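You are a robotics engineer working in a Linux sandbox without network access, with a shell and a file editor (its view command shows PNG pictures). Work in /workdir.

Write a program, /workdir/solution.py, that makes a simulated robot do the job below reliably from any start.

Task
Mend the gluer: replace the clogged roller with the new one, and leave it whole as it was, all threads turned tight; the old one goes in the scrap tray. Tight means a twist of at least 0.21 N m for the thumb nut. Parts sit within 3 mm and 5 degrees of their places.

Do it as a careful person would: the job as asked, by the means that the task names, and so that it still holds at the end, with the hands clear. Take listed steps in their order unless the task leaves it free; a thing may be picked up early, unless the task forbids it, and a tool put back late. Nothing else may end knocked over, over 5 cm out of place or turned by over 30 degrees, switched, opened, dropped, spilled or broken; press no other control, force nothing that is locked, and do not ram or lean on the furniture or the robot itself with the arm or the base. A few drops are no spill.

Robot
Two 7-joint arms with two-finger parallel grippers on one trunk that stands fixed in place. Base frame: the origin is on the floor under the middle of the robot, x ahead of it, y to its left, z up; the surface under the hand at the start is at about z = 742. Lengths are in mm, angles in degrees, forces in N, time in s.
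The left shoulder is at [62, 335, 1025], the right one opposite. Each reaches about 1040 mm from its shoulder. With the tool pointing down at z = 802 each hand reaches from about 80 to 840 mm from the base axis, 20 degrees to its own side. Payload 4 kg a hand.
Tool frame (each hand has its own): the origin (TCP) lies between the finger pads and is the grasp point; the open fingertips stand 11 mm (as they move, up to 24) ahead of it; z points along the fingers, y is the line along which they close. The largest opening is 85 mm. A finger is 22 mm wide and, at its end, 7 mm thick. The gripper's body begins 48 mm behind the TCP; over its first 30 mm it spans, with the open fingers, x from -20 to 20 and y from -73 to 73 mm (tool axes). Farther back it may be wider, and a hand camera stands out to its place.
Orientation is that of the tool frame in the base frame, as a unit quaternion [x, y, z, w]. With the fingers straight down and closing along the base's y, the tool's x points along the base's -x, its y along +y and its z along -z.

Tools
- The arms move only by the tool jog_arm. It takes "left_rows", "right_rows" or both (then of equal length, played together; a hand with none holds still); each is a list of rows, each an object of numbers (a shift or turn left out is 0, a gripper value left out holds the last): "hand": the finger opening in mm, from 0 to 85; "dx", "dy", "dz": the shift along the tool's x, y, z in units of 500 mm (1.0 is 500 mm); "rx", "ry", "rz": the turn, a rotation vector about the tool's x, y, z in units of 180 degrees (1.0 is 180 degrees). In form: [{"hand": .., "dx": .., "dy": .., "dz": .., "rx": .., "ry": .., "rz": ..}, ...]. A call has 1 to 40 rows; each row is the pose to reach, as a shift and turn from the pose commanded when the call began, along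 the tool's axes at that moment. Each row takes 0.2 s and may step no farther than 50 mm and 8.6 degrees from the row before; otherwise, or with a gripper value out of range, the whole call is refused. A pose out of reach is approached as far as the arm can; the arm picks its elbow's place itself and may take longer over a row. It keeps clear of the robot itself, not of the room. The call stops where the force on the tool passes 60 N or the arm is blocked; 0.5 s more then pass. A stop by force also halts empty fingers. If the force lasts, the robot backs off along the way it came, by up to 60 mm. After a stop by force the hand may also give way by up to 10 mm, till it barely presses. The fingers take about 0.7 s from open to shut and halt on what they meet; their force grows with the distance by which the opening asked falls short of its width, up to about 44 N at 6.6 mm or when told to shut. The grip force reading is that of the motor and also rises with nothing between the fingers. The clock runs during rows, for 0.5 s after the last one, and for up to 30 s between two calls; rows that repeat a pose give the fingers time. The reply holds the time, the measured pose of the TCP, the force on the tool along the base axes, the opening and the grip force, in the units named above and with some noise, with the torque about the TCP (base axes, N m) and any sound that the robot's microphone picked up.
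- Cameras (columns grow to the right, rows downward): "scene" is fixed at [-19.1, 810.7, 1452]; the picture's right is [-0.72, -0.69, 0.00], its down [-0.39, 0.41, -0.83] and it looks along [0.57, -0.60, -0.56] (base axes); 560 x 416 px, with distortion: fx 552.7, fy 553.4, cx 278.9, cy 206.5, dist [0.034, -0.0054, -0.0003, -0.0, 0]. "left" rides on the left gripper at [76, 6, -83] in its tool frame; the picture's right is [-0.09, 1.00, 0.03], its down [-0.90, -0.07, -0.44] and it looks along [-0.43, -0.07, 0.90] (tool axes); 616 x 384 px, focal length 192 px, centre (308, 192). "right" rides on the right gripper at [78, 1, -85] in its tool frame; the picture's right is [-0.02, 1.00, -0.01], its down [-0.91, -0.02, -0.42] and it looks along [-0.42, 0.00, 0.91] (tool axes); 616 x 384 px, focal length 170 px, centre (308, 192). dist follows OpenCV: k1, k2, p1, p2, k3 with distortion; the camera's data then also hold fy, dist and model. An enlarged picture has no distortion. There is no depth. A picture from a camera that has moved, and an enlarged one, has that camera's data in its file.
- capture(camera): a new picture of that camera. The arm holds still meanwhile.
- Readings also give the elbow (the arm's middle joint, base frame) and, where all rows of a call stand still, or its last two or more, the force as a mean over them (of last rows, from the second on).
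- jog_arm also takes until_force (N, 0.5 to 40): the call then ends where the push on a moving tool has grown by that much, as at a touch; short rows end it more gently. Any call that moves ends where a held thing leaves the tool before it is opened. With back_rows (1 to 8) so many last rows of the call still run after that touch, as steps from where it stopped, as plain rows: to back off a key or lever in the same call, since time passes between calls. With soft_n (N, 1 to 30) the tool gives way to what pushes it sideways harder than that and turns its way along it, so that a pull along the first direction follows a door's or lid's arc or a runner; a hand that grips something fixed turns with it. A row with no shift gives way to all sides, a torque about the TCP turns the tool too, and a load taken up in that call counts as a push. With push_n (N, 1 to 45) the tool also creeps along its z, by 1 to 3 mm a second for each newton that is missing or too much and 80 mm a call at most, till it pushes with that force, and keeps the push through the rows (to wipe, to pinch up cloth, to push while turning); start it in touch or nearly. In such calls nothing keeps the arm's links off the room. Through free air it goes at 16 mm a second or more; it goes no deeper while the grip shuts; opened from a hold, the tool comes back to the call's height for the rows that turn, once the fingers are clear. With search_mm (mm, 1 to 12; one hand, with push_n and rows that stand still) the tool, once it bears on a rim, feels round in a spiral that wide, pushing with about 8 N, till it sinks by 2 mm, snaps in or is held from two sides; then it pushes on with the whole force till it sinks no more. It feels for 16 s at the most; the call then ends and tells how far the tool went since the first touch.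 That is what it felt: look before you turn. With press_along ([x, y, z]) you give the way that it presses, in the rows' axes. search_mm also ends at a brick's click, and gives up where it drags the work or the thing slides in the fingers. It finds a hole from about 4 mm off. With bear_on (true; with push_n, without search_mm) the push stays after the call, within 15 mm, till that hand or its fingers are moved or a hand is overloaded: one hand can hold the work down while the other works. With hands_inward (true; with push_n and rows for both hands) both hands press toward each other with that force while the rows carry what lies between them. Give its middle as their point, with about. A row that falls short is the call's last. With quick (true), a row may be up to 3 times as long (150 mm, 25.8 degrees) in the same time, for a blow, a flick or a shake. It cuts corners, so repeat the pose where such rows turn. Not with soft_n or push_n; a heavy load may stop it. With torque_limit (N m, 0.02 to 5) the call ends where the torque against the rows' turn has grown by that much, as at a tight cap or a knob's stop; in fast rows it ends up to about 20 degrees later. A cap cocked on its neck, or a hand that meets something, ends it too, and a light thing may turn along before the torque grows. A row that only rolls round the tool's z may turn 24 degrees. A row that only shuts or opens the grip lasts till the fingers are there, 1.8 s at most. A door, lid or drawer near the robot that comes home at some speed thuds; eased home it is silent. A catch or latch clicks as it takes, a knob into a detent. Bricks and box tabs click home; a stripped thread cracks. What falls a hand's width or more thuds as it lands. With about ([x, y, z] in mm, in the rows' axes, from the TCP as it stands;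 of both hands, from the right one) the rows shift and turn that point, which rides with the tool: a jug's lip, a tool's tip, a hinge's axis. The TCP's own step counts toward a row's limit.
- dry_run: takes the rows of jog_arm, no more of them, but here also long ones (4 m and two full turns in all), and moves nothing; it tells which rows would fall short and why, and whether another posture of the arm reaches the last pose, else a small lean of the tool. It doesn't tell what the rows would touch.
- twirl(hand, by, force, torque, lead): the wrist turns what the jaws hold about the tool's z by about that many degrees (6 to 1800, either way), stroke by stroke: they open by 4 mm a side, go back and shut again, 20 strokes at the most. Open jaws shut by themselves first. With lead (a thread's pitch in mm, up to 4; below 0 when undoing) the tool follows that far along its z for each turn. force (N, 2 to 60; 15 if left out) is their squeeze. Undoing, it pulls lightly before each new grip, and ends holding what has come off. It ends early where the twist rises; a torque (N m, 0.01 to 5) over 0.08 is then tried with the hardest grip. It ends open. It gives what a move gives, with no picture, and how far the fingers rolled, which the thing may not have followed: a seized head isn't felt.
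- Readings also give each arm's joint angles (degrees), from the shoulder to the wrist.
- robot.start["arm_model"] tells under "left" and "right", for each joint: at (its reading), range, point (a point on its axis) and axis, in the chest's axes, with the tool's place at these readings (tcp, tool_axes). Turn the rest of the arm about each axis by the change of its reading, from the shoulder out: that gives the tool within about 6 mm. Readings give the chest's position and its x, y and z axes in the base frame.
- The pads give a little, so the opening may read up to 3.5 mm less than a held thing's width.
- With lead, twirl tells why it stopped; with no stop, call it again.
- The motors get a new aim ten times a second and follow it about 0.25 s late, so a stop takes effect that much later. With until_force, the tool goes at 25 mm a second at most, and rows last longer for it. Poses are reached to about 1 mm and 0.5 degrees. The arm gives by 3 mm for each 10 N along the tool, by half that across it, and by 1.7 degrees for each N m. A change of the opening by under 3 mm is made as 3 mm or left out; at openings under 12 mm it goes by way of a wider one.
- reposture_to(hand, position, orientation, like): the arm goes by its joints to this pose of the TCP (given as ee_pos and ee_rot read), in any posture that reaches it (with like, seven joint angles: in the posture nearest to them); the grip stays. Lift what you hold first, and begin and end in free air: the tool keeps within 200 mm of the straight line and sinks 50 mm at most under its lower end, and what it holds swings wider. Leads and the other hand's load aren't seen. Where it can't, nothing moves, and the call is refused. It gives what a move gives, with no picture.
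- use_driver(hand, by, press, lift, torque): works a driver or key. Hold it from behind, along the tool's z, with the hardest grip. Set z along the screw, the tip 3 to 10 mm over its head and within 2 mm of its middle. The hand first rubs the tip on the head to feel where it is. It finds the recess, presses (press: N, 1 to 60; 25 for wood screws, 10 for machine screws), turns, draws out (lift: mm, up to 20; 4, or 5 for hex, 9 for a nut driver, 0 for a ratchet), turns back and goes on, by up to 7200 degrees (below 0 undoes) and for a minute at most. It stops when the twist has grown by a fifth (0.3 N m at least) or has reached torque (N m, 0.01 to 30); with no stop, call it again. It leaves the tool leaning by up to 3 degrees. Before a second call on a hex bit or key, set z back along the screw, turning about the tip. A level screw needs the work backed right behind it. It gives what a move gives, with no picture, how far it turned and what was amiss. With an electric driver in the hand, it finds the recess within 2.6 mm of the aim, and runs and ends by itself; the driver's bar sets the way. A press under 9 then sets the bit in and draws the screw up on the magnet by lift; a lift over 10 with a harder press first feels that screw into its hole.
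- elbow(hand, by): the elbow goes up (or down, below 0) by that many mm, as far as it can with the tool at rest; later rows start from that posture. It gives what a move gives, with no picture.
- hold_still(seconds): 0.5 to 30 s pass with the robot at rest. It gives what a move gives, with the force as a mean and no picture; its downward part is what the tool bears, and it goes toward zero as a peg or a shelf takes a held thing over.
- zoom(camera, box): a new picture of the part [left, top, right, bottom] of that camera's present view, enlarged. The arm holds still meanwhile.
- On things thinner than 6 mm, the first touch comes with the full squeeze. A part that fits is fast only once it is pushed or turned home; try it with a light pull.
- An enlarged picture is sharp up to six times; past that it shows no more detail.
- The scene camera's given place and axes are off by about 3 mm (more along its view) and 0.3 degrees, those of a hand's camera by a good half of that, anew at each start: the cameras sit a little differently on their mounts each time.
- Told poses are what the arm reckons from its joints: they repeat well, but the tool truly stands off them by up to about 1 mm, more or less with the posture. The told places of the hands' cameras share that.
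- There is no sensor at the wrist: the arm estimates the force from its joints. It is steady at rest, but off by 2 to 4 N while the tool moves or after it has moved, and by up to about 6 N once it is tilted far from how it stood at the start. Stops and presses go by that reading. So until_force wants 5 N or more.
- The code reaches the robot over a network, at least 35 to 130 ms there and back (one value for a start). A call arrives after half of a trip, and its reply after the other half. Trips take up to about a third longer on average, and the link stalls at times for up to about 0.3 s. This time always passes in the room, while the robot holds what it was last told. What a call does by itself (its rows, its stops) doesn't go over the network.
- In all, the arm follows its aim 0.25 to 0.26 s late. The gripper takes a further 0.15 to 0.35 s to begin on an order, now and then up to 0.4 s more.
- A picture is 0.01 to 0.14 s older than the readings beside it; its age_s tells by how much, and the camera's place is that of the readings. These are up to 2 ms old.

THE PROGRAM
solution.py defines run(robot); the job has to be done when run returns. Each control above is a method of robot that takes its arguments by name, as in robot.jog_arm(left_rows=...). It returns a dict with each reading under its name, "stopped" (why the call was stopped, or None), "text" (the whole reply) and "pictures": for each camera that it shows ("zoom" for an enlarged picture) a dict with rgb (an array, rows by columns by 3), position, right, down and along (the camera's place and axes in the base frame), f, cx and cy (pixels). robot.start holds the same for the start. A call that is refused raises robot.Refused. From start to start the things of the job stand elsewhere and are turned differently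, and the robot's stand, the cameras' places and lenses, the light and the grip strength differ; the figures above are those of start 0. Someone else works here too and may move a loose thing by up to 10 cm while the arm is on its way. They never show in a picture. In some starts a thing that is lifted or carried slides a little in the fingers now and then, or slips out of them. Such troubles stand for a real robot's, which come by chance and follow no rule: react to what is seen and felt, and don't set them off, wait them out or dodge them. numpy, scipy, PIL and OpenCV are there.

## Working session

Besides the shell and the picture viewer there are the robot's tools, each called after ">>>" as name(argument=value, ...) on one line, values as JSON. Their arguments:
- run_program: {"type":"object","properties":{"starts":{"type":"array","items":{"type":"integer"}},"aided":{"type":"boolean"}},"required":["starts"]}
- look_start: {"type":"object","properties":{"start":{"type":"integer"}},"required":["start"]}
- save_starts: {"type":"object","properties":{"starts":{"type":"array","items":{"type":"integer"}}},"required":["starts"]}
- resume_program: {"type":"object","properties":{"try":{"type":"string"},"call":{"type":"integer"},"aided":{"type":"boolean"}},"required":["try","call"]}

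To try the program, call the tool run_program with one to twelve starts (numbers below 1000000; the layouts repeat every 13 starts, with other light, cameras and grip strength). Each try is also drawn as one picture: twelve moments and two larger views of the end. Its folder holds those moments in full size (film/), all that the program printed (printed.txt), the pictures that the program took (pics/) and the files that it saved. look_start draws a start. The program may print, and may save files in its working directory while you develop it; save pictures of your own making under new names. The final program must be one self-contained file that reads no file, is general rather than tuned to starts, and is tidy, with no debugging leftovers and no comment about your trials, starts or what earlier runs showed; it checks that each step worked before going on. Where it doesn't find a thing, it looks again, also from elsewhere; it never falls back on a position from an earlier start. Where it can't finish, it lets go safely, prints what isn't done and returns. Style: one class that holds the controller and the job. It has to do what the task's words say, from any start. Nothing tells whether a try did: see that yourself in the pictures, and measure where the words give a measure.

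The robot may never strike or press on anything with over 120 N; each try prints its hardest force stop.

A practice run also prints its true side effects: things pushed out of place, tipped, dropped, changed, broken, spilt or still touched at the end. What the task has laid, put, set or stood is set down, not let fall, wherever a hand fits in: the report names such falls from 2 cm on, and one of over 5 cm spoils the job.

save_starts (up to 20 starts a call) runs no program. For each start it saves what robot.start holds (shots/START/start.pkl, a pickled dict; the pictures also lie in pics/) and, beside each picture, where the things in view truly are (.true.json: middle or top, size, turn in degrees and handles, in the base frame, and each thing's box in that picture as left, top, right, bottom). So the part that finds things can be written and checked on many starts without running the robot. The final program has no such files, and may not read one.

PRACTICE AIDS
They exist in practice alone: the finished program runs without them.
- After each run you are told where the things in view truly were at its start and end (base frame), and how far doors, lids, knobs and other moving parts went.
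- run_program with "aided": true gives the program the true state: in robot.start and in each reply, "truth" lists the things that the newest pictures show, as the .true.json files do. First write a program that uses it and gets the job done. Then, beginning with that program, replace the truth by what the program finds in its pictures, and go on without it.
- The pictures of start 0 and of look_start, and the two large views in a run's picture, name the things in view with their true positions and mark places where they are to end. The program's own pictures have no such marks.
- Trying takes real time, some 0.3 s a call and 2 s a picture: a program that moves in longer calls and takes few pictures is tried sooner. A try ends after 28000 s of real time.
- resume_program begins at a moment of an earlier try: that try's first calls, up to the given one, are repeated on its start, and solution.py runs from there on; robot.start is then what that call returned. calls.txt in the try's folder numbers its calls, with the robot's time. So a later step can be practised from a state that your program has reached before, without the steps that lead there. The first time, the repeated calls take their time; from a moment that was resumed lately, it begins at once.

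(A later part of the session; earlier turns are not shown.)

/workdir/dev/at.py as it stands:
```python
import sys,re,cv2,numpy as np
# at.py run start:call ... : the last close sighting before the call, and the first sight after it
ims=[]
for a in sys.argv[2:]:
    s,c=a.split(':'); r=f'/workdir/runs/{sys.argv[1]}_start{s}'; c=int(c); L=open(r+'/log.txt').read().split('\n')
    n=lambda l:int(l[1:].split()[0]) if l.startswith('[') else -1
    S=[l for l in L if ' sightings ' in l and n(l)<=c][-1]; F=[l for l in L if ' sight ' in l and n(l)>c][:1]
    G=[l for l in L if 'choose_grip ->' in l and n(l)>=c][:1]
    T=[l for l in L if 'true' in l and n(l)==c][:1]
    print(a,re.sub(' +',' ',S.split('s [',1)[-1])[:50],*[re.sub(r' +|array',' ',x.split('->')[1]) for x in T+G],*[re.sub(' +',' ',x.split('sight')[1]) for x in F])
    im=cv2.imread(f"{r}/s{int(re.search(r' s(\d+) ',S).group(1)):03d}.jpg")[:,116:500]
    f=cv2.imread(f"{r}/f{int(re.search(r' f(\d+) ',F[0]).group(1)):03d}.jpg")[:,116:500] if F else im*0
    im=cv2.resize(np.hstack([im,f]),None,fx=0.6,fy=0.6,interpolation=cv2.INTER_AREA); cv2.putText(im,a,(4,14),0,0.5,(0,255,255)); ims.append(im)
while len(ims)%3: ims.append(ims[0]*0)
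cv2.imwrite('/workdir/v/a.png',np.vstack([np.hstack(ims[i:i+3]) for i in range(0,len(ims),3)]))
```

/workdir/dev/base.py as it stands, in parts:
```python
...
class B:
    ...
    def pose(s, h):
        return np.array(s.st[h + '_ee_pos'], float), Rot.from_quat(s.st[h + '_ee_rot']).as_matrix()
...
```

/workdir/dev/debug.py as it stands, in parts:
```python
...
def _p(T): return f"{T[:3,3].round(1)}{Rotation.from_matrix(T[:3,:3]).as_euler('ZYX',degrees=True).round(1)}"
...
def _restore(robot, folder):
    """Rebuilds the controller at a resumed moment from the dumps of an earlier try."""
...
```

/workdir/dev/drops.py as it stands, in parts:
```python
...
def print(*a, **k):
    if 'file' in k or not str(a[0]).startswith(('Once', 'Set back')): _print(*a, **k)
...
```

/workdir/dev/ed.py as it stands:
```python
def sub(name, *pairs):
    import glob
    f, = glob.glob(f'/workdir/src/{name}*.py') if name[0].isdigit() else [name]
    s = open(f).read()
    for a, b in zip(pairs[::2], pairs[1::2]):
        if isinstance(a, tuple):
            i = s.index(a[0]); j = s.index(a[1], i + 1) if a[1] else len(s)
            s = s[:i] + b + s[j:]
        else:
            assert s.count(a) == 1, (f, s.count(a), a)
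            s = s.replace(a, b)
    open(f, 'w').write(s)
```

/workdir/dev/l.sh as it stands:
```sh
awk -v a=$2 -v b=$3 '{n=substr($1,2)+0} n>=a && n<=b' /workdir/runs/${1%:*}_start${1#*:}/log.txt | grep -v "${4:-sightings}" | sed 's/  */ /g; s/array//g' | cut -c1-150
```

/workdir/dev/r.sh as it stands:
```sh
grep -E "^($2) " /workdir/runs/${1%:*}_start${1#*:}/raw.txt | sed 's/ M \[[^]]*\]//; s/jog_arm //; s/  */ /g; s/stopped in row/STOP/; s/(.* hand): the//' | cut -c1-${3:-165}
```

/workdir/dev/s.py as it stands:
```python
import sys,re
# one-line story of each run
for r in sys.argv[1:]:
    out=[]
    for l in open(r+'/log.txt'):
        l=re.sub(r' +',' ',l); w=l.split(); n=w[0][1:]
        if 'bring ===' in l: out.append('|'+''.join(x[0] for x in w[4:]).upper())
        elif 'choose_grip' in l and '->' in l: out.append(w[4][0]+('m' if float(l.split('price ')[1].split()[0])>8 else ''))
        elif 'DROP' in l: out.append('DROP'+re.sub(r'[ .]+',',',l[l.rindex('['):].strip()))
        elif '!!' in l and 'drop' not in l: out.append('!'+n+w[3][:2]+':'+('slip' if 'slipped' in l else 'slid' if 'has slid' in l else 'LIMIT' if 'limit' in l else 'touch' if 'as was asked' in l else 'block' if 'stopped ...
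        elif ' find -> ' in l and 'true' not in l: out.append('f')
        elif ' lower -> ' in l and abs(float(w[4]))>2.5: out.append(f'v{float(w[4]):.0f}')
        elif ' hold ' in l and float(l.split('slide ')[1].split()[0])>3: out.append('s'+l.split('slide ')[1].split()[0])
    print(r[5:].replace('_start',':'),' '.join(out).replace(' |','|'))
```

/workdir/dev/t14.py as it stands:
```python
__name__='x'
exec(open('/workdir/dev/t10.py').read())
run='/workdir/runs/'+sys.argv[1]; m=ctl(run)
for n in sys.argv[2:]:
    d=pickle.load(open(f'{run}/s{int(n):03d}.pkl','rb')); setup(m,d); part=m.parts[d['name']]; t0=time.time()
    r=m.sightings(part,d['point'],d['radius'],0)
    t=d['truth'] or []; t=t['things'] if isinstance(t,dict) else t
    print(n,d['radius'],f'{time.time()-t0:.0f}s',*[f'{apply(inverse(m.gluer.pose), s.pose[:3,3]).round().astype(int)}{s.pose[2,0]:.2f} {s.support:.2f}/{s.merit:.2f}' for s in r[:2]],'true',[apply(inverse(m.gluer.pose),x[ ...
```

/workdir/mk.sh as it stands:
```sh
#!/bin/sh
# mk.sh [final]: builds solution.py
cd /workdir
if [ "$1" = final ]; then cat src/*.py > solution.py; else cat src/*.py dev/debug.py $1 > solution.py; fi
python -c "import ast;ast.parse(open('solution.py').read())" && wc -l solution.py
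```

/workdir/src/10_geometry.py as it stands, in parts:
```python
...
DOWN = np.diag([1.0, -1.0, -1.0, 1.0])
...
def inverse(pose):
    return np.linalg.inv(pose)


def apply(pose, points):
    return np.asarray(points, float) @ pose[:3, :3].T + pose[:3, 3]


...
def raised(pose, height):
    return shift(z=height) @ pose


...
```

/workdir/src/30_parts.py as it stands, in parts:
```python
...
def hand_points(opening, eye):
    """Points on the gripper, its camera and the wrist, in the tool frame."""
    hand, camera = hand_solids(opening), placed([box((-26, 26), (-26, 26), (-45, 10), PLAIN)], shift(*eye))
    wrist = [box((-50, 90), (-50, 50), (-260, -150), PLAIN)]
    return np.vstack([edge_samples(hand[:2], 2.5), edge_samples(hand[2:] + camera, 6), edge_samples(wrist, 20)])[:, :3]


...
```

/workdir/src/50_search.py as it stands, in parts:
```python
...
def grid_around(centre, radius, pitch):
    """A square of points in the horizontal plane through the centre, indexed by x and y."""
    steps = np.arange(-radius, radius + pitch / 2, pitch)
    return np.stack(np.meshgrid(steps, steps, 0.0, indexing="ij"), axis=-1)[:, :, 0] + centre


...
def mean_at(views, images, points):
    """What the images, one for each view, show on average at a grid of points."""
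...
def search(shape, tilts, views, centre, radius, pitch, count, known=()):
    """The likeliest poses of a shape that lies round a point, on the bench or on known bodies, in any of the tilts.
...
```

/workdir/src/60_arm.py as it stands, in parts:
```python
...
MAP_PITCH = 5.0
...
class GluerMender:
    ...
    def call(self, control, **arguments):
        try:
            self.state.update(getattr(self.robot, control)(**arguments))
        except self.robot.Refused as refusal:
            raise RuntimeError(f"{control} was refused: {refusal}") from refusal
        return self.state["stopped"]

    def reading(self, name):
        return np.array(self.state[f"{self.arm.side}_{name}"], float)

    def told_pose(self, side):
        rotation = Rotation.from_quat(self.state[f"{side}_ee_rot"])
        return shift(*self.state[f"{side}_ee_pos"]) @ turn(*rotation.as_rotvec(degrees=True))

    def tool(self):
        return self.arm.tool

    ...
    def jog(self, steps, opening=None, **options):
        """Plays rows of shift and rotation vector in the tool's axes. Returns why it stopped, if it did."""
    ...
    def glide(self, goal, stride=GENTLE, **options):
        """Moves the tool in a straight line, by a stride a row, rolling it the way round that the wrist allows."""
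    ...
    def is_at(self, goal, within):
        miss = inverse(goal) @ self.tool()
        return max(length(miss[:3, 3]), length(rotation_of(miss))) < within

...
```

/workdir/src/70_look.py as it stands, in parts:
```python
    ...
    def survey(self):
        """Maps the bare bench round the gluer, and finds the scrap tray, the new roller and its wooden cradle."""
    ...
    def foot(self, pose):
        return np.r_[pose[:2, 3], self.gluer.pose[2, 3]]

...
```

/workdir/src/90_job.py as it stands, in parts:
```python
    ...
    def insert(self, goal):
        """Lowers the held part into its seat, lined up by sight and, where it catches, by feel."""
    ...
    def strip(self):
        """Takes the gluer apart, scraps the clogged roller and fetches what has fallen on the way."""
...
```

```bash
cd /workdir && python3 - <<'E'
import glob,re,collections
S=collections.defaultdict(list)
for f in sorted(glob.glob('runs/0[12]*/log.txt')):
    L=open(f).read().split('\n')
    for i,l in enumerate(L):
        m=re.search(r'DROP (\w+ ?\w*) \[(.*)\]',l)
        if m:
            name=m.group(1).strip(); p=[int(float(x)) for x in m.group(2).split()]
            res='LOST'
            for k in L[i+1:]:
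                if 'find ->' in k: res='ok'; break
                if 'bring ===' in k: break
            S[name.replace('left ','').replace('right ','')].append((res,p,f[5:-8].replace('_start',':')))
for n,v in S.items():
    print(n,len(v),'lost',[(p,r) for s,p,r in v if s=='LOST'])
print([p for s,p,r in S['pressure roller'] if s=='ok'])
E
python3 dev/at.py 025 14:556 14:597 >/dev/null; sh dev/l.sh 025:14 545 612 "sightings\|true\|find left" | cut -c1-130
```

```text
nut 43 lost [([161, -103, 159], '021:26'), ([382, -167, 137], '021:27'), ([140, -29, 180], '021:33'), ([116, -4, 159], '022:13'), ([37, -60, 158], '022:16'), ([113, -2, 158], '022:36')]
spacer 75 lost [([70, -73, 165], '021:28'), ([363, -136, 191], '021:31'), ([76, -99, 169], '021:33'), ([116, -104, 167], '021:33'), ([236, -152, 113], '022:17'), ([-24, -115, 168], '022:35'), ([61, -142, 165], '022:37'), ([-350, 3, 169], '024:22')]
pressure roller 24 lost [([-107, -65, 161], '021:27'), ([27, -98, 168], '021:28'), ([-65, -40, 157], '024:1000'), ([2, -71, 174], '025:18')]
clogged roller 8 lost []
bridge 14 lost []
new roller 8 lost []
[[55, -19, 202], [240, -27, 181], [96, -150, 98], [96, -148, 128], [1, -1, 156], [115, -150, 150], [-1, 0, 158], [109, -147, 113], [39, -28, 173], [220, -123, 97], [-1, -151, 136], [-1, -122, 178], [51, -148, 133], [5, -140, 96], [1, 0, 159], [-89, -57, 166], [1, -1, 122], [0, 0, 138], [0, -1, 137], [0, -1, 156]]
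[548 974] f44 sight left spacer 0.85 d [-0.3 -0.1 0.6 -0. 0.5 -0.1]
[558 989] f45 hold left spacer 0.64/0.75 slide 12.6 d [-2.1 -0.6 12.4 -0.3 15.2 1.4]
[558 989] !! insert the left spacer has slid in the fingers
[563 997] f46 hold left spacer 0.52/0.68 slide 13.1 d [-0.7 0.9 0.4 -0. 8.6 -1.5]
[568 1004] lower -> 0.25 miss [ 0.29 -0.08] F [ 2.5 -0.6 0. ] at [-225. 26. 12.4][88.5 0. -0. ]
[583 1029] find -> [634.3 322.9 757.1][-2.6 0.2 0. ] flat True seated False
[583 1029] choose_grip -> left [660.5 321.7 774.6][-2.6 0.2 0. ] w 13 price 40 roll -1 strain 0 clash 10
[587 1041] f49 sight left spacer 0.84 d [-0.3 -0.3 0.4 0.1 0.1 0.1]
[599 1060] f50 hold left spacer 0.67/0.72 slide 8.8 d [ 0. -0.1 8.8 -0.4 -19.8 -0.2]
[599 1060] !! insert the left spacer has slid in the fingers
[604 1068] f51 hold left spacer 0.49/0.79 slide 2.8 d [ 0.3 -0.1 -11.6 0. 2.1 1.1]
[608 1074] lower -> 3.38 miss [0.54 0.24] F [-0.3 -0.4 1.2] at [ -90. -134. 12.4][45.3 0. -0. ]
[610 1076] choose_grip -> left [486.6 166. 775. ][136.5 -0.3 0.1] w 13 price 0 roll 158 strain 22 clash 11
```

```bash
cd /workdir && cat > /tmp/e.py <<'E'
import sys; sys.path.insert(0,'dev')
from ed import sub
sub('60', '''        """Moves the tool through free air, to within a few mm."""
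        for _ in range(3):
            if self.is_at(goal, 4):
                return
            stopped = self.glide(goal, **options)
            if stopped:
''', '''        """Moves the tool through free air, to within a few mm. If it meets something it goes back."""
        start = self.tool()
        for _ in range(3):
            if self.is_at(goal, 4):
                return
            stopped = self.glide(goal, **options)
            if stopped:
                self.glide(start)
''',
"return lean + 0.5 * max(0, 45 - spare) + 0.03 * roll + 0.4 * max(0, roll - 115)",
"return lean + 0.5 * max(0, 45 - spare) + 3 * max(0, 35 - bend) + 0.03 * roll + 0.4 * max(0, roll - 115)",
"if joints[1] < -5 or np.abs", "if joints[[1, 5]].min() < -5 or np.abs",
'"""If the arm has bent over backward or wound itself up, takes it back to its plain posture, high in the air."""',
'"""If a joint has bent over backward or wound up, takes the arm back to its plain posture, high in the air."""',
'''        load = hand_points(0, tuple(self.arm.lens.eye))
''', '''        if self.surveyed and apply(inverse(self.gluer.pose), [start[:3, 3], goal[:3, 3]])[:, 1].max() > WORK_DEPTH:
            level = max(level, self.gluer.pose[2, 3] + 260)
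        load = hand_points(0, tuple(self.arm.lens.eye))
''',
'''"""Goes up, across and down, with the hand and its load just clear of what lies on the way."""''',
'''"""Goes up, across and down: just clear of what lies on the way, and high over the back of the bench."""''',
"MAP_PITCH = 5.0\n", "MAP_PITCH, WORK_DEPTH = 5.0, 170.0\n")
sub('70', "int((150 - edge) / MAP_PITCH), 1))[..., 0].transpose(1, 2, 0)", "int((WORK_DEPTH - edge) / MAP_PITCH), 1)).T[0].swapaxes(0, 1)",
"(-70, 190), [0])))", "(-70, 190, 400), [0])))",
'''        """Looks for a part round a point. Returns the poses that it may have there, the likeliest first."""
''','''        """Looks for a part round a point. Returns the poses that it may have there, the likeliest first.

        A place that was neither bench nor a known thing at the start is doubted: the leaflet has drawings of the parts.
        """
''',
'''        found = []
        for guess, flat in product([seat''', '''        found, ground = [], [np.maximum(view.wood, 1 - view.unknown) for view in self.overviews]
        for guess, flat in product([seat''',
'''                found.append(Record(pose=pose, support''', '''                merit -= max(0, 0.2 - mean_at(self.overviews, ground, grid_around(self.foot(pose), extent + 25, 4)).mean())
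                found.append(Record(pose=pose, support''')
E
python3 /tmp/e.py; ./mk.sh; python3 -c "
import numpy as np
a=np.indices((5,3,1)); print((a[...,0].transpose(1,2,0)==a.T[0].swapaxes(0,1)).all())"; awk 'length>120{print FILENAME": "FNR}' src/*.py; python3 dev/t14.py 025_start1001 23 26 30 2; python3 dev/t14.py 024_start39 71
```

```text
1786 solution.py
True
src/70_look.py: 190
23 25 4s [-184  227   13]-1.00 0.58/0.55 [-175  226   13]-1.00 0.54/0.53 true []
26 25 4s [-178  249   14]-0.99 0.63/0.45 [-172  248   14]-0.99 0.59/0.42 true []
30 25 4s [-178  285   13]-1.00 0.64/0.54 [-176  291   12]-1.00 0.61/0.45 true []
2 25 5s [-149  -39   20]0.01 0.60/0.75 [-149  -39   20]0.01 0.60/0.70 true [array([-149.,  -40.,   21.])]
71 25 4s [-346  136   20]-0.01 0.69/0.74 [-346  136   14]0.01 0.66/0.70 true []
```

```bash
cd /workdir && cat > /tmp/e.py <<'E'
import sys; sys.path.insert(0,'dev')
from ed import sub
sub('70', ("        cells = np.indices((int(1120", "        for view in self.overviews:\n            self.chart"),
'''        size = int(1120 / MAP_PITCH), int((WORK_DEPTH - edge) / MAP_PITCH)
        grid = apply(frame, np.dstack([*np.indices(size), np.zeros(size)]))
        self.map = Record(frame=frame, grid=grid, bare=np.zeros(size, bool), allowed=np.ones(size, np.uint8))
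''',
'''                merit -= max(0, 0.2 - mean_at(self.overviews, ground, grid_around(self.foot(pose), extent + 25, 4)).mean())
                found.append(Record(pose=pose, support=support, flat=flat, merit=merit))''',
'''                footing = mean_at(self.overviews, ground, grid_around(self.foot(pose), extent + 25, 4.0)).mean()
                found.append(Record(pose=pose, support=support, flat=flat, merit=merit - max(0, 0.2 - footing)))''')
E
python3 /tmp/e.py; ./mk.sh; awk 'length>120{print FILENAME": "FNR}' src/*.py; python3 dev/t14.py 025_start1001 23 2
```

```text
1786 solution.py
23 25 4s [-184  227   13]-1.00 0.58/0.55 [-175  226   13]-1.00 0.54/0.53 true []
2 25 5s [-149  -39   20]0.01 0.60/0.75 [-149  -39   20]0.01 0.60/0.70 true [array([-149.,  -40.,   21.])]
```

>>> run_program(starts=[52,53,54,55,56,57,58,59,60,61,62,63])

```text
start 52: the program ran to its end; ended at 1148 s after 643 calls; force stops 0; side effects: none; picture: runs/026_start52/film.png
truly, at the start (base frame, mm): new roller middle [411.0, 304.0, 763.0], turned -180.0 degrees; pressure roller middle [450.0, 155.0, 833.0], turned -90.0 degrees; spacer block middle [451.0, 68.0, 811.0], turned -90.0 degrees; spacer block middle [450.0, 242.0, 811.0], turned 90.0 degrees; bridge bar middle [451.0, 155.0, 858.0], turned -90.0 degrees; thumb nut middle [496.0, 78.0, 860.0], turned -90.0 degrees; thumb nut middle [405.0, 231.0, 861.0], turned -1.0 degrees; clogged roller middle [451.0, 155.0, 789.0], turned -90.0 degrees; scrap tray top [522.0, -133.0, 746.0], turned -101.0 degrees; roller cradle middle [498.0, 482.0, 748.0], turned -101.0 degrees; leaflet middle [739.0, 380.0, 866.0], turned -91.0 degrees; scrap tray middle [522.0, -133.0, 761.0], turned -101.0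 degrees
truly, at the end (base frame, mm): new roller middle [451.0, 155.0, 789.0], turned 90.0 degrees; pressure roller middle [450.0, 154.0, 833.0], turned -90.0 degrees; spacer block middle [451.0, 67.0, 811.0], turned -90.0 degrees; spacer block middle [451.0, 243.0, 811.0], turned 90.0 degrees; bridge bar middle [452.0, 154.0, 858.0], turned -90.0 degrees; thumb nut middle [496.0, 78.0, 860.0], turned -136.0 degrees; thumb nut middle [405.0, 231.0, 860.0], turned -50.0 degrees; clogged roller middle [523.0, -133.0, 767.0], turned 79.0 degrees; right pegged last middle [501.0, -705.0, 782.0], turned 3.0 degrees; left pegged last middle [502.0, -800.0, 782.0], turned -3.0 degrees; roller cradle middle [498.0, 482.0, 748.0], turned -101.0 degrees; right punched insole middle [311.0, -746.0, 758.0], turned -88.0 degrees; insole rest middle [316.0, -746.0, 749.0], turned 0.0 degrees
Once more: the pressure roller slipped out of the fingers.
Once more: the right spacer has slid in the fingers.
The gluer is mended.
calls 643 clock 1148.2 real 1646 cpu 65

start 53: the program ran to its end; ended at 1300 s after 700 calls; force stops 0; side effects: none; picture: runs/026_start53/film.png
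truly, at the start (base frame, mm): new roller middle [427.0, 155.0, 767.0], turned -86.0 degrees; pressure roller middle [601.0, 96.0, 837.0], turned -89.0 degrees; spacer block middle [603.0, 9.0, 816.0], turned -89.0 degrees; spacer block middle [600.0, 184.0, 816.0], turned 91.0 degrees; bridge bar middle [602.0, 96.0, 863.0], turned -89.0 degrees; thumb nut middle [649.0, 20.0, 865.0], turned -89.0 degrees; thumb nut middle [555.0, 173.0, 866.0], turned -146.0 degrees; clogged roller middle [602.0, 96.0, 794.0], turned -89.0 degrees; scrap tray top [717.0, -172.0, 750.0], turned -99.0 degrees; roller cradle middle [598.0, 421.0, 752.0], turned -63.0 degrees
truly, at the end (base frame, mm): new roller middle [601.0, 96.0, 794.0], turned -89.0 degrees; pressure roller middle [602.0, 97.0, 838.0], turned -89.0 degrees; spacer block middle [604.0, 8.0, 816.0], turned -89.0 degrees; spacer block middle [600.0, 185.0, 816.0], turned 91.0 degrees; bridge bar middle [601.0, 96.0, 863.0], turned -89.0 degrees; thumb nut middle [649.0, 20.0, 865.0], turned 132.0 degrees; thumb nut middle [555.0, 173.0, 865.0], turned -133.0 degrees; clogged roller middle [716.0, -172.0, 771.0], turned 81.0 degrees; scrap tray top [717.0, -172.0, 750.0], turned -99.0 degrees; right punched insole middle [477.0, -806.0, 761.0], turned -87.0 degrees; insole rest middle [482.0, -806.0, 752.0], turned 1.0 degrees; right pegged last middle [666.0, -763.0, 781.0], turned 4.0 degrees; roller cradle middle [598.0, 421.0, 752.0], turned -63.0 degrees
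Once more: the pressure roller sits 2.6 mm off its place.
The gluer is mended.
calls 700 clock 1299.8 real 1880 cpu 66

start 54: the program ran to its end; ended at 1126 s after 621 calls; force stops 0; side effects: none; picture: runs/026_start54/film.png
truly, at the start (base frame, mm): new roller middle [572.0, 193.0, 760.0], turned 68.0 degrees; pressure roller middle [527.0, -100.0, 827.0], turned -91.0 degrees; spacer block middle [525.0, -191.0, 804.0], turned -91.0 degrees; spacer block middle [528.0, -8.0, 804.0], turned 89.0 degrees; bridge bar middle [527.0, -100.0, 854.0], turned -91.0 degrees; thumb nut middle [574.0, -181.0, 856.0], turned 33.0 degrees; thumb nut middle [481.0, -18.0, 856.0], turned 98.0 degrees; clogged roller middle [527.0, -100.0, 782.0], turned -91.0 degrees; scrap tray top [633.0, -402.0, 736.0], turned -72.0 degrees; roller cradle middle [572.0, 193.0, 738.0], turned -112.0 degrees; scrap tray middle [633.0, -402.0, 751.0], turned -72.0 degrees
truly, at the end (base frame, mm): new roller middle [527.0, -100.0, 782.0], turned -91.0 degrees; pressure roller middle [527.0, -100.0, 827.0], turned -91.0 degrees; spacer block middle [526.0, -192.0, 804.0], turned -91.0 degrees; spacer block middle [529.0, -7.0, 804.0], turned 89.0 degrees; bridge bar middle [528.0, -100.0, 854.0], turned -91.0 degrees; thumb nut middle [574.0, -181.0, 856.0], turned -139.0 degrees; thumb nut middle [481.0, -18.0, 856.0], turned 7.0 degrees; clogged roller middle [634.0, -402.0, 758.0], turned -72.0 degrees; scrap tray top [633.0, -402.0, 736.0], turned -72.0 degrees
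The gluer is mended.
calls 621 clock 1125.6 real 1602 cpu 57

start 55: the program ran to its end; ended at 1084 s after 621 calls; force stops 0; side effects: none; picture: runs/026_start55/film.png
truly, at the start (base frame, mm): new roller middle [389.0, 318.0, 763.0], turned -98.0 degrees; pressure roller middle [502.0, 114.0, 832.0], turned -96.0 degrees; spacer block middle [494.0, 28.0, 810.0], turned -96.0 degrees; spacer block middle [511.0, 200.0, 810.0], turned 84.0 degrees; bridge bar middle [503.0, 114.0, 857.0], turned -96.0 degrees; thumb nut middle [540.0, 34.0, 859.0], turned 33.0 degrees; thumb nut middle [465.0, 194.0, 859.0], turned -96.0 degrees; clogged roller middle [502.0, 114.0, 789.0], turned -96.0 degrees; scrap tray top [543.0, -184.0, 745.0], turned -111.0 degrees; scrap tray middle [543.0, -184.0, 759.0], turned -111.0 degrees; roller cradle middle [562.0, 424.0, 748.0], turned 42.0 degrees; leaflet middle [790.0, 377.0, 867.0], turned -90.0 degrees
truly, at the end (base frame, mm): new roller middle [503.0, 113.0, 789.0], turned 84.0 degrees; pressure roller middle [502.0, 114.0, 832.0], turned -96.0 degrees; spacer block middle [494.0, 27.0, 810.0], turned -96.0 degrees; spacer block middle [511.0, 200.0, 810.0], turned 84.0 degrees; bridge bar middle [503.0, 113.0, 857.0], turned -96.0 degrees; thumb nut middle [540.0, 34.0, 859.0], turned -116.0 degrees; thumb nut middle [465.0, 194.0, 859.0], turned 123.0 degrees; clogged roller middle [544.0, -184.0, 766.0], turned 69.0 degrees; scrap tray top [543.0, -184.0, 745.0], turned -111.0 degrees; right pegged last middle [464.0, -747.0, 780.0], turned -3.0 degrees; left pegged last middle [455.0, -841.0, 780.0], turned -9.0 degrees; right punched insole middle [271.0, -768.0, 757.0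], turned -94.0 degrees; insole rest middle [276.0, -768.0, 748.0], turned -6.0 degrees; roller cradle middle [562.0, 424.0, 748.0], turned 42.0 degrees
Once more: the pressure roller sits 3.1 mm off its place.
The gluer is mended.
calls 621 clock 1083.7 real 1601 cpu 51

start 56: the program ran to its end; ended at 1226 s after 628 calls; force stops 0; side effects: none; picture: runs/026_start56/film.png
truly, at the start (base frame, mm): new roller middle [520.0, 293.0, 758.0], turned 47.0 degrees; pressure roller middle [599.0, 36.0, 823.0], turned -88.0 degrees; spacer block middle [602.0, -52.0, 801.0], turned -88.0 degrees; spacer block middle [596.0, 125.0, 801.0], turned 92.0 degrees; bridge bar middle [599.0, 36.0, 848.0], turned -88.0 degrees; thumb nut middle [648.0, -40.0, 850.0], turned -88.0 degrees; thumb nut middle [550.0, 112.0, 850.0], turned -88.0 degrees; clogged roller middle [599.0, 36.0, 779.0], turned -88.0 degrees; scrap tray top [694.0, -273.0, 735.0], turned -92.0 degrees; roller cradle middle [520.0, 293.0, 736.0], turned -133.0 degrees
truly, at the end (base frame, mm): new roller middle [600.0, 36.0, 779.0], turned 92.0 degrees; pressure roller middle [599.0, 36.0, 823.0], turned -88.0 degrees; spacer block middle [603.0, -53.0, 801.0], turned -88.0 degrees; spacer block middle [595.0, 125.0, 801.0], turned 92.0 degrees; bridge bar middle [600.0, 37.0, 848.0], turned -88.0 degrees; thumb nut middle [648.0, -40.0, 850.0], turned -127.0 degrees; thumb nut middle [550.0, 112.0, 850.0], turned -145.0 degrees; clogged roller middle [694.0, -272.0, 756.0], turned 88.0 degrees; scrap tray top [694.0, -273.0, 735.0], turned -92.0 degrees; right punched insole middle [492.0, -869.0, 745.0], turned -86.0 degrees; insole rest middle [497.0, -868.0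, 737.0], turned 2.0 degrees
The gluer is mended.
calls 628 clock 1226.2 real 1766 cpu 60

start 57: the program ran to its end; ended at 1038 s after 581 calls; force stops 0; side effects: none; picture: runs/026_start57/film.png
truly, at the start (base frame, mm): new roller middle [522.0, 583.0, 773.0], turned -117.0 degrees; pressure roller middle [501.0, 214.0, 847.0], turned -89.0 degrees; spacer block middle [503.0, 118.0, 823.0], turned -89.0 degrees; spacer block middle [499.0, 310.0, 823.0], turned 91.0 degrees; bridge bar middle [502.0, 214.0, 875.0], turned -89.0 degrees; thumb nut middle [554.0, 131.0, 878.0], turned -29.0 degrees; thumb nut middle [450.0, 298.0, 877.0], turned -89.0 degrees; clogged roller middle [501.0, 214.0, 799.0], turned -89.0 degrees; scrap tray top [616.0, -89.0, 750.0], turned -80.0 degrees; scrap tray middle [616.0, -89.0, 763.0], turned -80.0 degrees; roller cradle middle [490.0, 460.0, 753.0], turned -126.0 degrees
truly, at the end (base frame, mm): new roller middle [502.0, 214.0, 799.0], turned 91.0 degrees; pressure roller middle [501.0, 215.0, 847.0], turned -89.0 degrees; spacer block middle [503.0, 118.0, 823.0], turned -89.0 degrees; spacer block middle [499.0, 311.0, 823.0], turned 91.0 degrees; bridge bar middle [502.0, 215.0, 875.0], turned -89.0 degrees; thumb nut middle [554.0, 131.0, 877.0], turned -50.0 degrees; thumb nut middle [450.0, 298.0, 877.0], turned 33.0 degrees; clogged roller middle [618.0, -88.0, 773.0], turned -80.0 degrees; scrap tray top [616.0, -89.0, 750.0], turned -80.0 degrees; right pegged last middle [572.0, -644.0, 784.0], turned 4.0 degrees; right punched insole middle [383.0, -689.0, 761.0], turned -87.0 degrees; left pegged last middle [575.0, -739.0, 784.0], turned -2.0 degrees; insole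 rest middle [388.0, -688.0, 753.0], turned 1.0 degrees; roller cradle middle [490.0, 460.0, 753.0], turned -126.0 degrees; left punched insole middle [393.0, -899.0, 761.0], turned -91.0 degrees; insole rest middle [388.0, -898.0, 753.0], turned 1.0 degrees
Once more: the left arm was stopped in row 8 (left hand): the force on the tool changed by as much as was asked; the commanded pose now lies on the row's line, as far along as the tool got.
The gluer is mended.
calls 581 clock 1037.8 real 1521 cpu 68

start 58: the program ran to its end; ended at 1174 s after 629 calls; force stops 0; side effects: none; picture: runs/026_start58/film.png
truly, at the start (base frame, mm): new roller middle [749.0, 264.0, 777.0], turned -119.0 degrees; pressure roller middle [651.0, -22.0, 843.0], turned -86.0 degrees; spacer block middle [657.0, -112.0, 821.0], turned -86.0 degrees; spacer block middle [645.0, 68.0, 821.0], turned 94.0 degrees; bridge bar middle [651.0, -22.0, 870.0], turned -86.0 degrees; thumb nut middle [704.0, -98.0, 872.0], turned -86.0 degrees; thumb nut middle [599.0, 54.0, 872.0], turned 143.0 degrees; clogged roller middle [651.0, -22.0, 798.0], turned -86.0 degrees; scrap tray top [763.0, -290.0, 753.0], turned -84.0 degrees; scrap tray middle [763.0, -290.0, 766.0], turned -84.0 degrees
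truly, at the end (base frame, mm): new roller middle [651.0, -22.0, 798.0], turned -86.0 degrees; pressure roller middle [651.0, -22.0, 843.0], turned -86.0 degrees; spacer block middle [658.0, -113.0, 821.0], turned -86.0 degrees; spacer block middle [645.0, 69.0, 821.0], turned 94.0 degrees; bridge bar middle [652.0, -21.0, 870.0], turned -86.0 degrees; thumb nut middle [704.0, -98.0, 872.0], turned 132.0 degrees; thumb nut middle [599.0, 54.0, 872.0], turned -118.0 degrees; clogged roller middle [764.0, -289.0, 775.0], turned -84.0 degrees; scrap tray top [763.0, -290.0, 753.0], turned -84.0 degrees
The gluer is mended.
calls 629 clock 1174.5 real 1658 cpu 51

start 59: the program ran to its end; ended at 1195 s after 637 calls; force stops 0; side effects: none; picture: runs/026_start59/film.png
truly, at the start (base frame, mm): new roller middle [558.0, 711.0, 771.0], turned -131.0 degrees; pressure roller middle [509.0, 410.0, 844.0], turned -97.0 degrees; spacer block middle [497.0, 311.0, 820.0], turned -97.0 degrees; spacer block middle [521.0, 509.0, 820.0], turned 83.0 degrees; bridge bar middle [510.0, 410.0, 873.0], turned -97.0 degrees; thumb nut middle [551.0, 317.0, 877.0], turned -159.0 degrees; thumb nut middle [469.0, 504.0, 876.0], turned -97.0 degrees; clogged roller middle [509.0, 410.0, 795.0], turned -97.0 degrees; scrap tray top [583.0, 90.0, 745.0], turned -113.0 degrees; scrap tray middle [583.0, 90.0, 759.0], turned -113.0 degrees
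truly, at the end (base frame, mm): new roller middle [510.0, 410.0, 795.0], turned 83.0 degrees; pressure roller middle [509.0, 410.0, 844.0], turned -97.0 degrees; spacer block middle [498.0, 311.0, 820.0], turned -97.0 degrees; spacer block middle [522.0, 510.0, 820.0], turned 83.0 degrees; bridge bar middle [510.0, 410.0, 873.0], turned -97.0 degrees; thumb nut middle [551.0, 317.0, 876.0], turned 168.0 degrees; thumb nut middle [469.0, 504.0, 876.0], turned 164.0 degrees; clogged roller middle [582.0, 90.0, 769.0], turned 67.0 degrees; left pegged last middle [447.0, -544.0, 781.0], turned -10.0 degrees; right pegged last middle [458.0, -450.0, 781.0], turned -4.0 degrees; leaflet middle [715.0, -602.0, 878.0], turned -97.0 degrees; roller cradle middle [583.0, 738.0, 747.0], turned -131.0 degrees; left punched insole middle [244.0, -676.0, 756.0], turned -99.0 degrees; insole rest middle [239.0, -675.0, 747.0], turned -7.0 degrees; right punched insole middle [265.0, -467.0, 756.0], turned -95.0 degrees; insole rest middle [270.0, -467.0, 747.0], turned -7.0 degrees
The gluer is mended.
calls 637 clock 1195.3 real 1752 cpu 53

start 60: the program ran to its end; ended at 1105 s after 597 calls; force stops 0; side effects: none; picture: runs/026_start60/film.png
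truly, at the start (base frame, mm): new roller middle [599.0, 399.0, 766.0], turned 170.0 degrees; pressure roller middle [655.0, 231.0, 837.0], turned -91.0 degrees; spacer block middle [653.0, 143.0, 815.0], turned -91.0 degrees; spacer block middle [657.0, 320.0, 815.0], turned 89.0 degrees; bridge bar middle [655.0, 231.0, 863.0], turned -91.0 degrees; thumb nut middle [700.0, 152.0, 866.0], turned -105.0 degrees; thumb nut middle [611.0, 310.0, 866.0], turned 79.0 degrees; clogged roller middle [655.0, 231.0, 793.0], turned -91.0 degrees; scrap tray top [730.0, -64.0, 748.0], turned -111.0 degrees
truly, at the end (base frame, mm): new roller middle [656.0, 232.0, 793.0], turned 89.0 degrees; pressure roller middle [655.0, 231.0, 837.0], turned -91.0 degrees; spacer block middle [653.0, 142.0, 815.0], turned -91.0 degrees; spacer block middle [657.0, 321.0, 815.0], turned 89.0 degrees; bridge bar middle [656.0, 232.0, 863.0], turned -91.0 degrees; thumb nut middle [700.0, 152.0, 865.0], turned -144.0 degrees; thumb nut middle [611.0, 310.0, 865.0], turned -57.0 degrees; clogged roller middle [728.0, -64.0, 770.0], turned 69.0 degrees; scrap tray top [730.0, -64.0, 748.0], turned -111.0 degrees; right punched insole middle [493.0, -665.0, 759.0], turned -89.0 degrees; insole rest middle [498.0, -665.0, 751.0], turned -1.0 degrees; right pegged last middle [684.0, -630.0, 783.0], turned 2.0 degrees; left pegged last middle [682.0, -725.0, 783.0], turned -4.0 degrees; roller cradle middle [643.0, 547.0, 751.0], turned 79.0 degrees; left punched insole middle [493.0, -875.0, 759.0], turned -93.0 degrees; insole rest middle [488.0, -875.0, 751.0], turned -1.0 degrees
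The gluer is mended.
calls 597 clock 1104.5 real 1531 cpu 51

start 61: the program ran to its end; ended at 1143 s after 626 calls; force stops 0; side effects: none; picture: runs/026_start61/film.png
truly, at the start (base frame, mm): new roller middle [675.0, 596.0, 755.0], turned 24.0 degrees; pressure roller middle [596.0, 359.0, 834.0], turned -84.0 degrees; spacer block middle [606.0, 261.0, 809.0], turned -84.0 degrees; spacer block middle [585.0, 456.0, 809.0], turned 96.0 degrees; bridge bar middle [596.0, 359.0, 862.0], turned -84.0 degrees; thumb nut middle [656.0, 278.0, 865.0], turned 119.0 degrees; thumb nut middle [536.0, 439.0, 866.0], turned 0.0 degrees; clogged roller middle [596.0, 359.0, 785.0], turned -84.0 degrees; scrap tray top [725.0, 98.0, 735.0], turned -74.0 degrees; roller cradle middle [558.0, 627.0, 738.0], turned -56.0 degrees
truly, at the end (base frame, mm): new roller middle [596.0, 359.0, 785.0], turned -84.0 degrees; pressure roller middle [596.0, 359.0, 834.0], turned -84.0 degrees; spacer block middle [606.0, 260.0, 809.0], turned -84.0 degrees; spacer block middle [586.0, 457.0, 809.0], turned 96.0 degrees; bridge bar middle [596.0, 358.0, 862.0], turned -83.0 degrees; thumb nut middle [656.0, 278.0, 865.0], turned -98.0 degrees; thumb nut middle [536.0, 439.0, 865.0], turned -122.0 degrees; clogged roller middle [726.0, 99.0, 759.0], turned -74.0 degrees; scrap tray top [725.0, 98.0, 735.0], turned -74.0 degrees; right punched insole middle [554.0, -551.0, 747.0], turned -82.0 degrees; roller cradle middle [557.0, 626.0, 738.0], turned -56.0 degrees; insole rest middle [560.0, -550.0, 738.0], turned 6.0 degrees; left punched insole middle [582.0, -759.0, 747.0], turned -86.0 degrees; insole rest middle [577.0, -760.0, 738.0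], turned 6.0 degrees; left pegged last middle [750.0, -585.0, 771.0], turned 3.0 degrees
The gluer is mended.
calls 626 clock 1143.0 real 1638 cpu 50

start 62: the program ran to its end; ended at 1124 s after 630 calls; force stops 0; side effects: none; picture: runs/026_start62/film.png
truly, at the start (base frame, mm): new roller middle [479.0, 192.0, 759.0], turned 179.0 degrees; pressure roller middle [491.0, 38.0, 828.0], turned -92.0 degrees; spacer block middle [487.0, -48.0, 807.0], turned -92.0 degrees; spacer block middle [495.0, 124.0, 807.0], turned 87.0 degrees; bridge bar middle [492.0, 38.0, 854.0], turned -92.0 degrees; thumb nut middle [533.0, -40.0, 857.0], turned 169.0 degrees; thumb nut middle [450.0, 115.0, 856.0], turned -9.0 degrees; clogged roller middle [491.0, 38.0, 786.0], turned -92.0 degrees; scrap tray top [566.0, -232.0, 742.0], turned -84.0 degrees; scrap tray middle [566.0, -232.0, 757.0], turned -84.0 degrees; roller cradle middle [552.0, 333.0, 744.0], turned -79.0 degrees
truly, at the end (base frame, mm): new roller middle [491.0, 38.0, 786.0], turned -92.0 degrees; pressure roller middle [492.0, 37.0, 828.0], turned -93.0 degrees; spacer block middle [488.0, -49.0, 807.0], turned -93.0 degrees; spacer block middle [496.0, 124.0, 807.0], turned 87.0 degrees; bridge bar middle [493.0, 38.0, 853.0], turned -92.0 degrees; thumb nut middle [533.0, -40.0, 855.0], turned -68.0 degrees; thumb nut middle [450.0, 115.0, 855.0], turned -88.0 degrees; clogged roller middle [567.0, -232.0, 763.0], turned -84.0 degrees; scrap tray top [566.0, -232.0, 742.0], turned -84.0 degrees; right pegged last middle [502.0, -824.0, 778.0], turned 1.0 degrees; right punched insole middle [310.0, -856.0, 754.0], turned -90.0 degrees; left pegged last middle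 [498.0, -918.0, 778.0], turned -5.0 degrees; insole rest middle [315.0, -856.0, 745.0], turned -2.0 degrees
Once more: the pressure roller has slid in the fingers.
The gluer is mended.
calls 630 clock 1124.3 real 1723 cpu 66

start 63: the program ran to its end; ended at 1210 s after 691 calls; force stops 0; side effects: pressed on gr frame with the arm or base; picture: runs/026_start63/film.png
truly, at the start (base frame, mm): new roller middle [403.0, 372.0, 767.0], turned -32.0 degrees; pressure roller middle [547.0, 393.0, 842.0], turned -52.0 degrees; spacer block middle [606.0, 319.0, 819.0], turned -52.0 degrees; spacer block middle [489.0, 467.0, 819.0], turned 128.0 degrees; bridge bar middle [548.0, 393.0, 870.0], turned -52.0 degrees; thumb nut middle [638.0, 359.0, 873.0], turned -23.0 degrees; thumb nut middle [458.0, 428.0, 873.0], turned -6.0 degrees; clogged roller middle [548.0, 393.0, 795.0], turned -52.0 degrees; scrap tray top [800.0, 254.0, 747.0], turned -52.0 degrees; roller cradle middle [357.0, 682.0, 750.0], turned -4.0 degrees
truly, at the end (base frame, mm): new roller middle [548.0, 393.0, 795.0], turned -52.0 degrees; pressure roller middle [547.0, 393.0, 842.0], turned -52.0 degrees; spacer block middle [607.0, 319.0, 819.0], turned -52.0 degrees; spacer block middle [488.0, 468.0, 819.0], turned 128.0 degrees; bridge bar middle [548.0, 394.0, 870.0], turned -52.0 degrees; thumb nut middle [638.0, 359.0, 872.0], turned -96.0 degrees; thumb nut middle [458.0, 428.0, 872.0], turned -158.0 degrees; clogged roller middle [800.0, 254.0, 770.0], turned -52.0 degrees; scrap tray top [800.0, 254.0, 747.0], turned -52.0 degrees; roller cradle middle [357.0, 682.0, 750.0], turned -4.0 degrees; leaflet middle [611.0, 869.0, 886.0], turned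 -53.0 degrees
Once more: the left nut slipped out of the fingers.
Once more: the left arm was stopped in row 1 (left hand): the arm was blocked (forearm on something outside); the commanded pose is now the measured one.
Once more: the left arm was stopped in row 1 (left hand): the arm was blocked (forearm on something outside); the commanded pose is now the measured one.
The gluer is mended.
calls 691 clock 1210.0 real 1728 cpu 98
```

```bash
cd /workdir; ./mk.sh final; python3 dev/s.py runs/026_start{52,53,55,57,62,63} | cut -c1-400; n=$(grep -m1 "slipped" runs/026_start63/log.txt | tr -d '[' | cut -d' ' -f1); sh dev/l.sh 026:63 $n $((n+80)) "sightings\|find left" | cut -c1-135 | head -16; grep -n "blocked" runs/026_start63/raw.txt | cut -c1-10
```

```text
1664 solution.py
026:52 f|RN l|LN l|B l|PR l !206pa:slip f l|RS l|LS l|CR l|NR l|LS l|RS l s9.0 !396in:slid s9.0 l|PR l|B l|LN l|RN l
026:53 f|RN r|LN l|B l|PR l|RS l|LS l|CR r|NR r f r|LS l|RS l|PR l !461in:its_place l|B l|LN l|RN l
026:55 f|RN l|LN l|B l|PR l|RS l|LS l|CR l|NR l|LS l|RS l|PR l !408in:its_place l|B l|LN l|RN l
026:57 f|RN l|LN l|B l|PR l|RS l|LS l|CR l|NR l|LS l|RS l|PR l|B l !400ta:touch l f l|LN l|RN l
026:62 f|RN r|LN r|B r|PR r|RS r|LS r|CR r|NR r f l|LS r|RS r|PR r s22.4 !415in:slid s22.5 r|B r|LN r|RN l
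026:63 f|RN l|LN l !151pa:slip f lm !186pa:block !194pa:block v-inf f f lm f|B l|PR l|RS l|LS l s34.4 s36.1|CR l v3|NR l|LS l|RS l|PR l|B l|LN l|RN l
[151 296] !! park the left nut slipped out of the fingers
[164 317] find -> [456.5 630.6 754.1][ -56.2 0. -179.9] flat True seated False
[164 317] choose_grip -> left [468.8 628.2 771. ][-11.2 36. 0. ] w 29 price 70 roll -35 strain 37 clash 4
[168 332] f8 sight left nut 0.80 d [-0.4 -0.3 0.6 0.2 -0.4 1.8]
[181 358] f9 hold left nut 0.83/0.83 slide 0.6 d [-0.4 -0.1 0.4 0. 0.4 0. ]
[186 363] !! park the left arm was stopped in row 1 (left hand): the arm was blocked (forearm on something outside); the commanded pose
[190 365] f10 hold left nut 0.84/0.84 slide 0.9 d [-0.2 0. 0.2 -0. 0.1 0.1]
[194 369] !! park the left arm was stopped in row 1 (left hand): the arm was blocked (forearm on something outside); the commanded pose
[197 371] f11 hold left nut 0.83/0.83 slide 1.1 d [-0.1 -0. 0.2 0. -0. 0. ]
[203 386] lower -> -inf miss [3.13 4.49] F [ 0.4 2.6 -3.4] at [-485. -6. 14.3][135. -45. -90.]
[208 391] f12 hold left nut 0.84/0.84 slide 1.2 d [-0.1 0. 0.1 0. -0. -0. ]
[214 403] lower -> 2.45 miss [13.25 1.81] F [-0.4 0.5 -4.1] at [-480. -136. 14.3][134.9 -45. -90. ]
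[227 422] find -> [157.6 686.2 758.6][173.9 89.7 0.4] flat True seated False
185:185 36
193:193 36
200:200 37
201:201 37
202:202 38
211:211 39
212:212 39
213:213 40
```

```bash
cd /workdir && sh dev/r.sh 026:63 "17[7-9]|18[3-6]|19[89]|20[0-1]|21[0-4]" 150; sh dev/l.sh 026:63 227 280 "sightings\|find left" | cut -c1-135 | head -9; cat runs/026_start63/printed.txt | head -3; ls runs/026_start63/film
```

```text
177 351.0 l glide<move<travel 20 [300.3 745.7 931.2][123.4 -38.1 35.7] F [ 2.3 -2.9 -3.8] w 29.2 45.1 j [-10 83 100 67 -36 102 -47] 
178 352.7 l glide<move<travel 5 [258.7 774.1 931.6][173.3 -53.9 0.3] F [ 0.4 -0.9 -2.8] w 29.2 44.7 j [-14 90 110 68 -41 102 -76] 
179 357.1 l glide<move<travel 8 [258.8 775.2 834.9][173.8 -53.7 -0.5] F [ 0.8 0.9 -1.9] w 29.2 45.2 j [-14 98 105 70 -48 98 -82] 
183 359.7 l glide<move<park 4 [259.8 776.3 800.2][174.5 -52.9 -0.9] F [ 0.9 0.2 -1.5] w 29.2 45.0 j [-14 100 103 70 -50 97 -85] 
184 360.5 l glide<move<park 1 [261. 775.4 801.6][173.5 -52.6 -0.2] F [ 0.2 -0.4 -1.6] w 29.2 44.8 j [-13 100 103 70 -51 97 -84] 
185 361.4 l glide<move<park 1 [262.6 775.5 801.8][173.6 -52.6 -0.3] F [-0.3 0.3 -1.1] w 29.2 45.3 j [-13 100 103 70 -51 97 -84] STOP 1  arm was blocke
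186 362.6 l glide<move<park 3 [258.3 775.8 834.3][173.6 -53.6 -0.2] F [ 0.5 0. -5. ] w 29.2 45.0 j [-13 97 104 70 -48 98 -82] 
198 370.6 l capture look<park<free_hand [258. 768. 838.7][173.1 -53.9 -0.1] F [ 0.2 -0.1 -3. ] w 29.2 45.3 j [-12 96 103 72 -46 97 -82] 
199 372.4 l glide<move<park 4 [258.9 768. 799.1][174. -53.2 -0.3] F [ 0.8 -0.5 -0.8] w 29.2 44.6 j [-12 100 102 71 -49 96 -85] 
200 374.6 l glide<touch_down<lower 7 [263.7 770.6 785.8][174.9 -51.6 -1.4] F [ 1.1 -0.1 -1.5] w 29.2 44.2 j [-12 100 100 71 -50 95 -87] STOP 7  arm wa
201 378.8 l glide<touch_down<lower 20 [263.8 772.3 779.5][175.4 -51.1 -1.9] F [ 0.1 -0.1 -2.5] w 29.2 44.7 j [-12 99 99 71 -51 94 -88] STOP 19  arm wa
210 392.4 l glide<move<park 4 [159.7 683.6 797.7][173.6 -53.2 -0.3] F [ 0.3 0.5 -1.8] w 29.2 44.9 j [ -1 101 97 102 -49 81 -71] 
211 394.3 l glide<touch_down<lower 6 [167.1 683.1 784.3][174.7 -51.5 -1.4] F [-1.2 1.7 -3.7] w 29.2 45.0 j [ -1 101 96 102 -51 81 -73] STOP 6  arm was
212 397.6 l glide<touch_down<lower 20 [171. 684.3 777.2][174.5 -50.8 -1.3] F [-0.8 0.4 -2.8] w 29.2 45.2 j [ -1 101 95 102 -51 80 -74] STOP 14  arm wa
213 400.7 l glide<touch_down<lower 16 [171.3 684.1 772.9][174.8 -50.7 -1.8] F [ 0.1 0.4 -1.8] w 29.2 44.8 j [ -1 101 94 102 -52 80 -74] STOP 13  arm w
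214 403.2 l glide<touch_down<lower 14 [172. 684.5 774. ][174.3 -51.4 -1.3] F [-0.4 0.5 -4.1] w 29.2 44.8 j [ 0 101 94 101 -51 80 -75] STOP 10  force o
[227 422] find -> [157.6 686.2 758.6][173.9 89.7 0.4] flat True seated False
[235 436] find -> [157.3 686.3 758.6][174. 89.6 0.4] flat True seated False
[235 436] choose_grip -> left [144.2 687.7 769.6][173.6 36. 0. ] w 29 price 37 roll 69 strain 38 clash 19
[239 448] f17 sight left nut 0.77 d [ 0.7 0.2 1.2 -0. 0.3 -0.1]
[250 465] f18 hold left nut 0.76/0.78 slide 0.9 d [ 0.6 -0.1 0.6 0. 0.4 -0.1]
[255 471] lower -> 2.12 miss [ 0.34 -0.14] F [ 0.3 0.1 -1.4] at [-400. -96. 10.3][-180. 0. 0.]
[268 492] find -> [223.4 647.3 754.1][-151.9 0.6 -0.1] flat True seated False
[268 492] bring === bridge
[268 492] choose_grip -> left [547.3 393.5 891.9][-51.5 0. 0. ] w 16 price 0 roll -58 strain 2 clash 0
Once more: the left nut slipped out of the fingers.
Once more: the left arm was stopped in row 1 (left hand): the arm was blocked (forearm on something outside); the commanded pose is now the measured one.
Once more: the left arm was stopped in row 1 (left hand): the arm was blocked (forearm on something outside); the commanded pose is now the measured one.
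00_0s.png
01_47s.png
02_105s.png
03_136s.png
04_197s.png
05_283s.png
06_401s.png
07_556s.png
08_764s.png
09_893s.png
10_1043s.png
11_1210s.png
```

```bash
cd /workdir && grep -H "was blocked" runs/02*/raw.txt | sed -E 's/^runs.([0-9_a-z]*).raw.txt:[0-9]* [0-9.]* . jog_arm ([^ ]*).*blocked ?([^;]*).*/\1 \2 \3/' | sort | uniq -c; python3 - <<'E'
import glob,re,numpy as np
R=[]
for f in glob.glob('runs/02[3-6]*/raw.txt'):
    for l in open(f):
        m=re.search(r'\[([^\]]*)\]\[([^\]]*)\].* j \[([^\]]*)\]',l)
        if m:
            p,e,j=[np.array(x.split(),float) for x in m.groups()]
            R.append([np.degrees(np.arccos(np.cos(np.radians(e[1]))*np.cos(np.radians(e[2])))),j[1],abs(j[2])])
R=np.array(R)
for a,b in((0,5),(5,20),(20,30),(30,45),(45,70)):
    s=R[(R[:,0]>=a)&(R[:,0]<b)]; print(a,b,len(s),np.percentile(s[:,1],[50,90,99,100]),np.percentile(s[:,2],[50,90,99,100]))
E
cat > dev/x1.py <<'E'
def run(robot):
    m=_restore(robot,'/workdir/runs/026_start63/survey.pkl'); m.arm=m.arms[0]
    def show(s): _print(s,m.state['clock'],_p(m.told_pose('left')@DOWN),m.reading('joint angles').round(),m.reading('elbow'),m.state['stopped'])
    show('start'); _print(m.arm.upper,m.arm.fore,m.arm.hand)
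    m.call('elbow',hand='left',by=300); show('elbow'); _print(m.state['text'][:300])
    m.jog([np.zeros(6)]); show('still')
    m.glide(raised(m.tool(),-130)); show('down')
    m.glide(raised(m.tool(),130)); show('up')
_print=print
E
./mk.sh dev/x1.py; sed -n '177,179p' runs/026_start63/calls.txt | cut -c1-100
```

```text
      4 021_start26 glide<move<_move (hand on something outside)
      1 021_start28 glide<move<_move (hand on something outside)
      5 022_start30 glide<move<_move (hand on something outside)
      2 022_start30 set_opening<take<bring (hand on something outside)
      1 022_start30 settle<take<bring (hand on something outside)
      2 026_start63 glide<move<park (forearm on something outside)
      6 026_start63 glide<touch_down<lower (forearm on something outside)
0 5 30967 [49. 64. 78. 88.] [ 42.  80. 101. 175.]
5 20 1234 [46. 67. 74. 82.] [35. 71. 86. 89.]
20 30 143 [49.  67.8 83.  83. ] [29. 73. 79. 83.]
30 45 566 [57.   71.   75.35 76.  ] [35.  64.  75.7 87. ]
45 70 611 [ 62.  91. 100. 101.] [ 49.  91. 104. 110.]
1795 solution.py
177 351.0 s jog_arm
178 352.7 s jog_arm
179 357.1 s jog_arm
```

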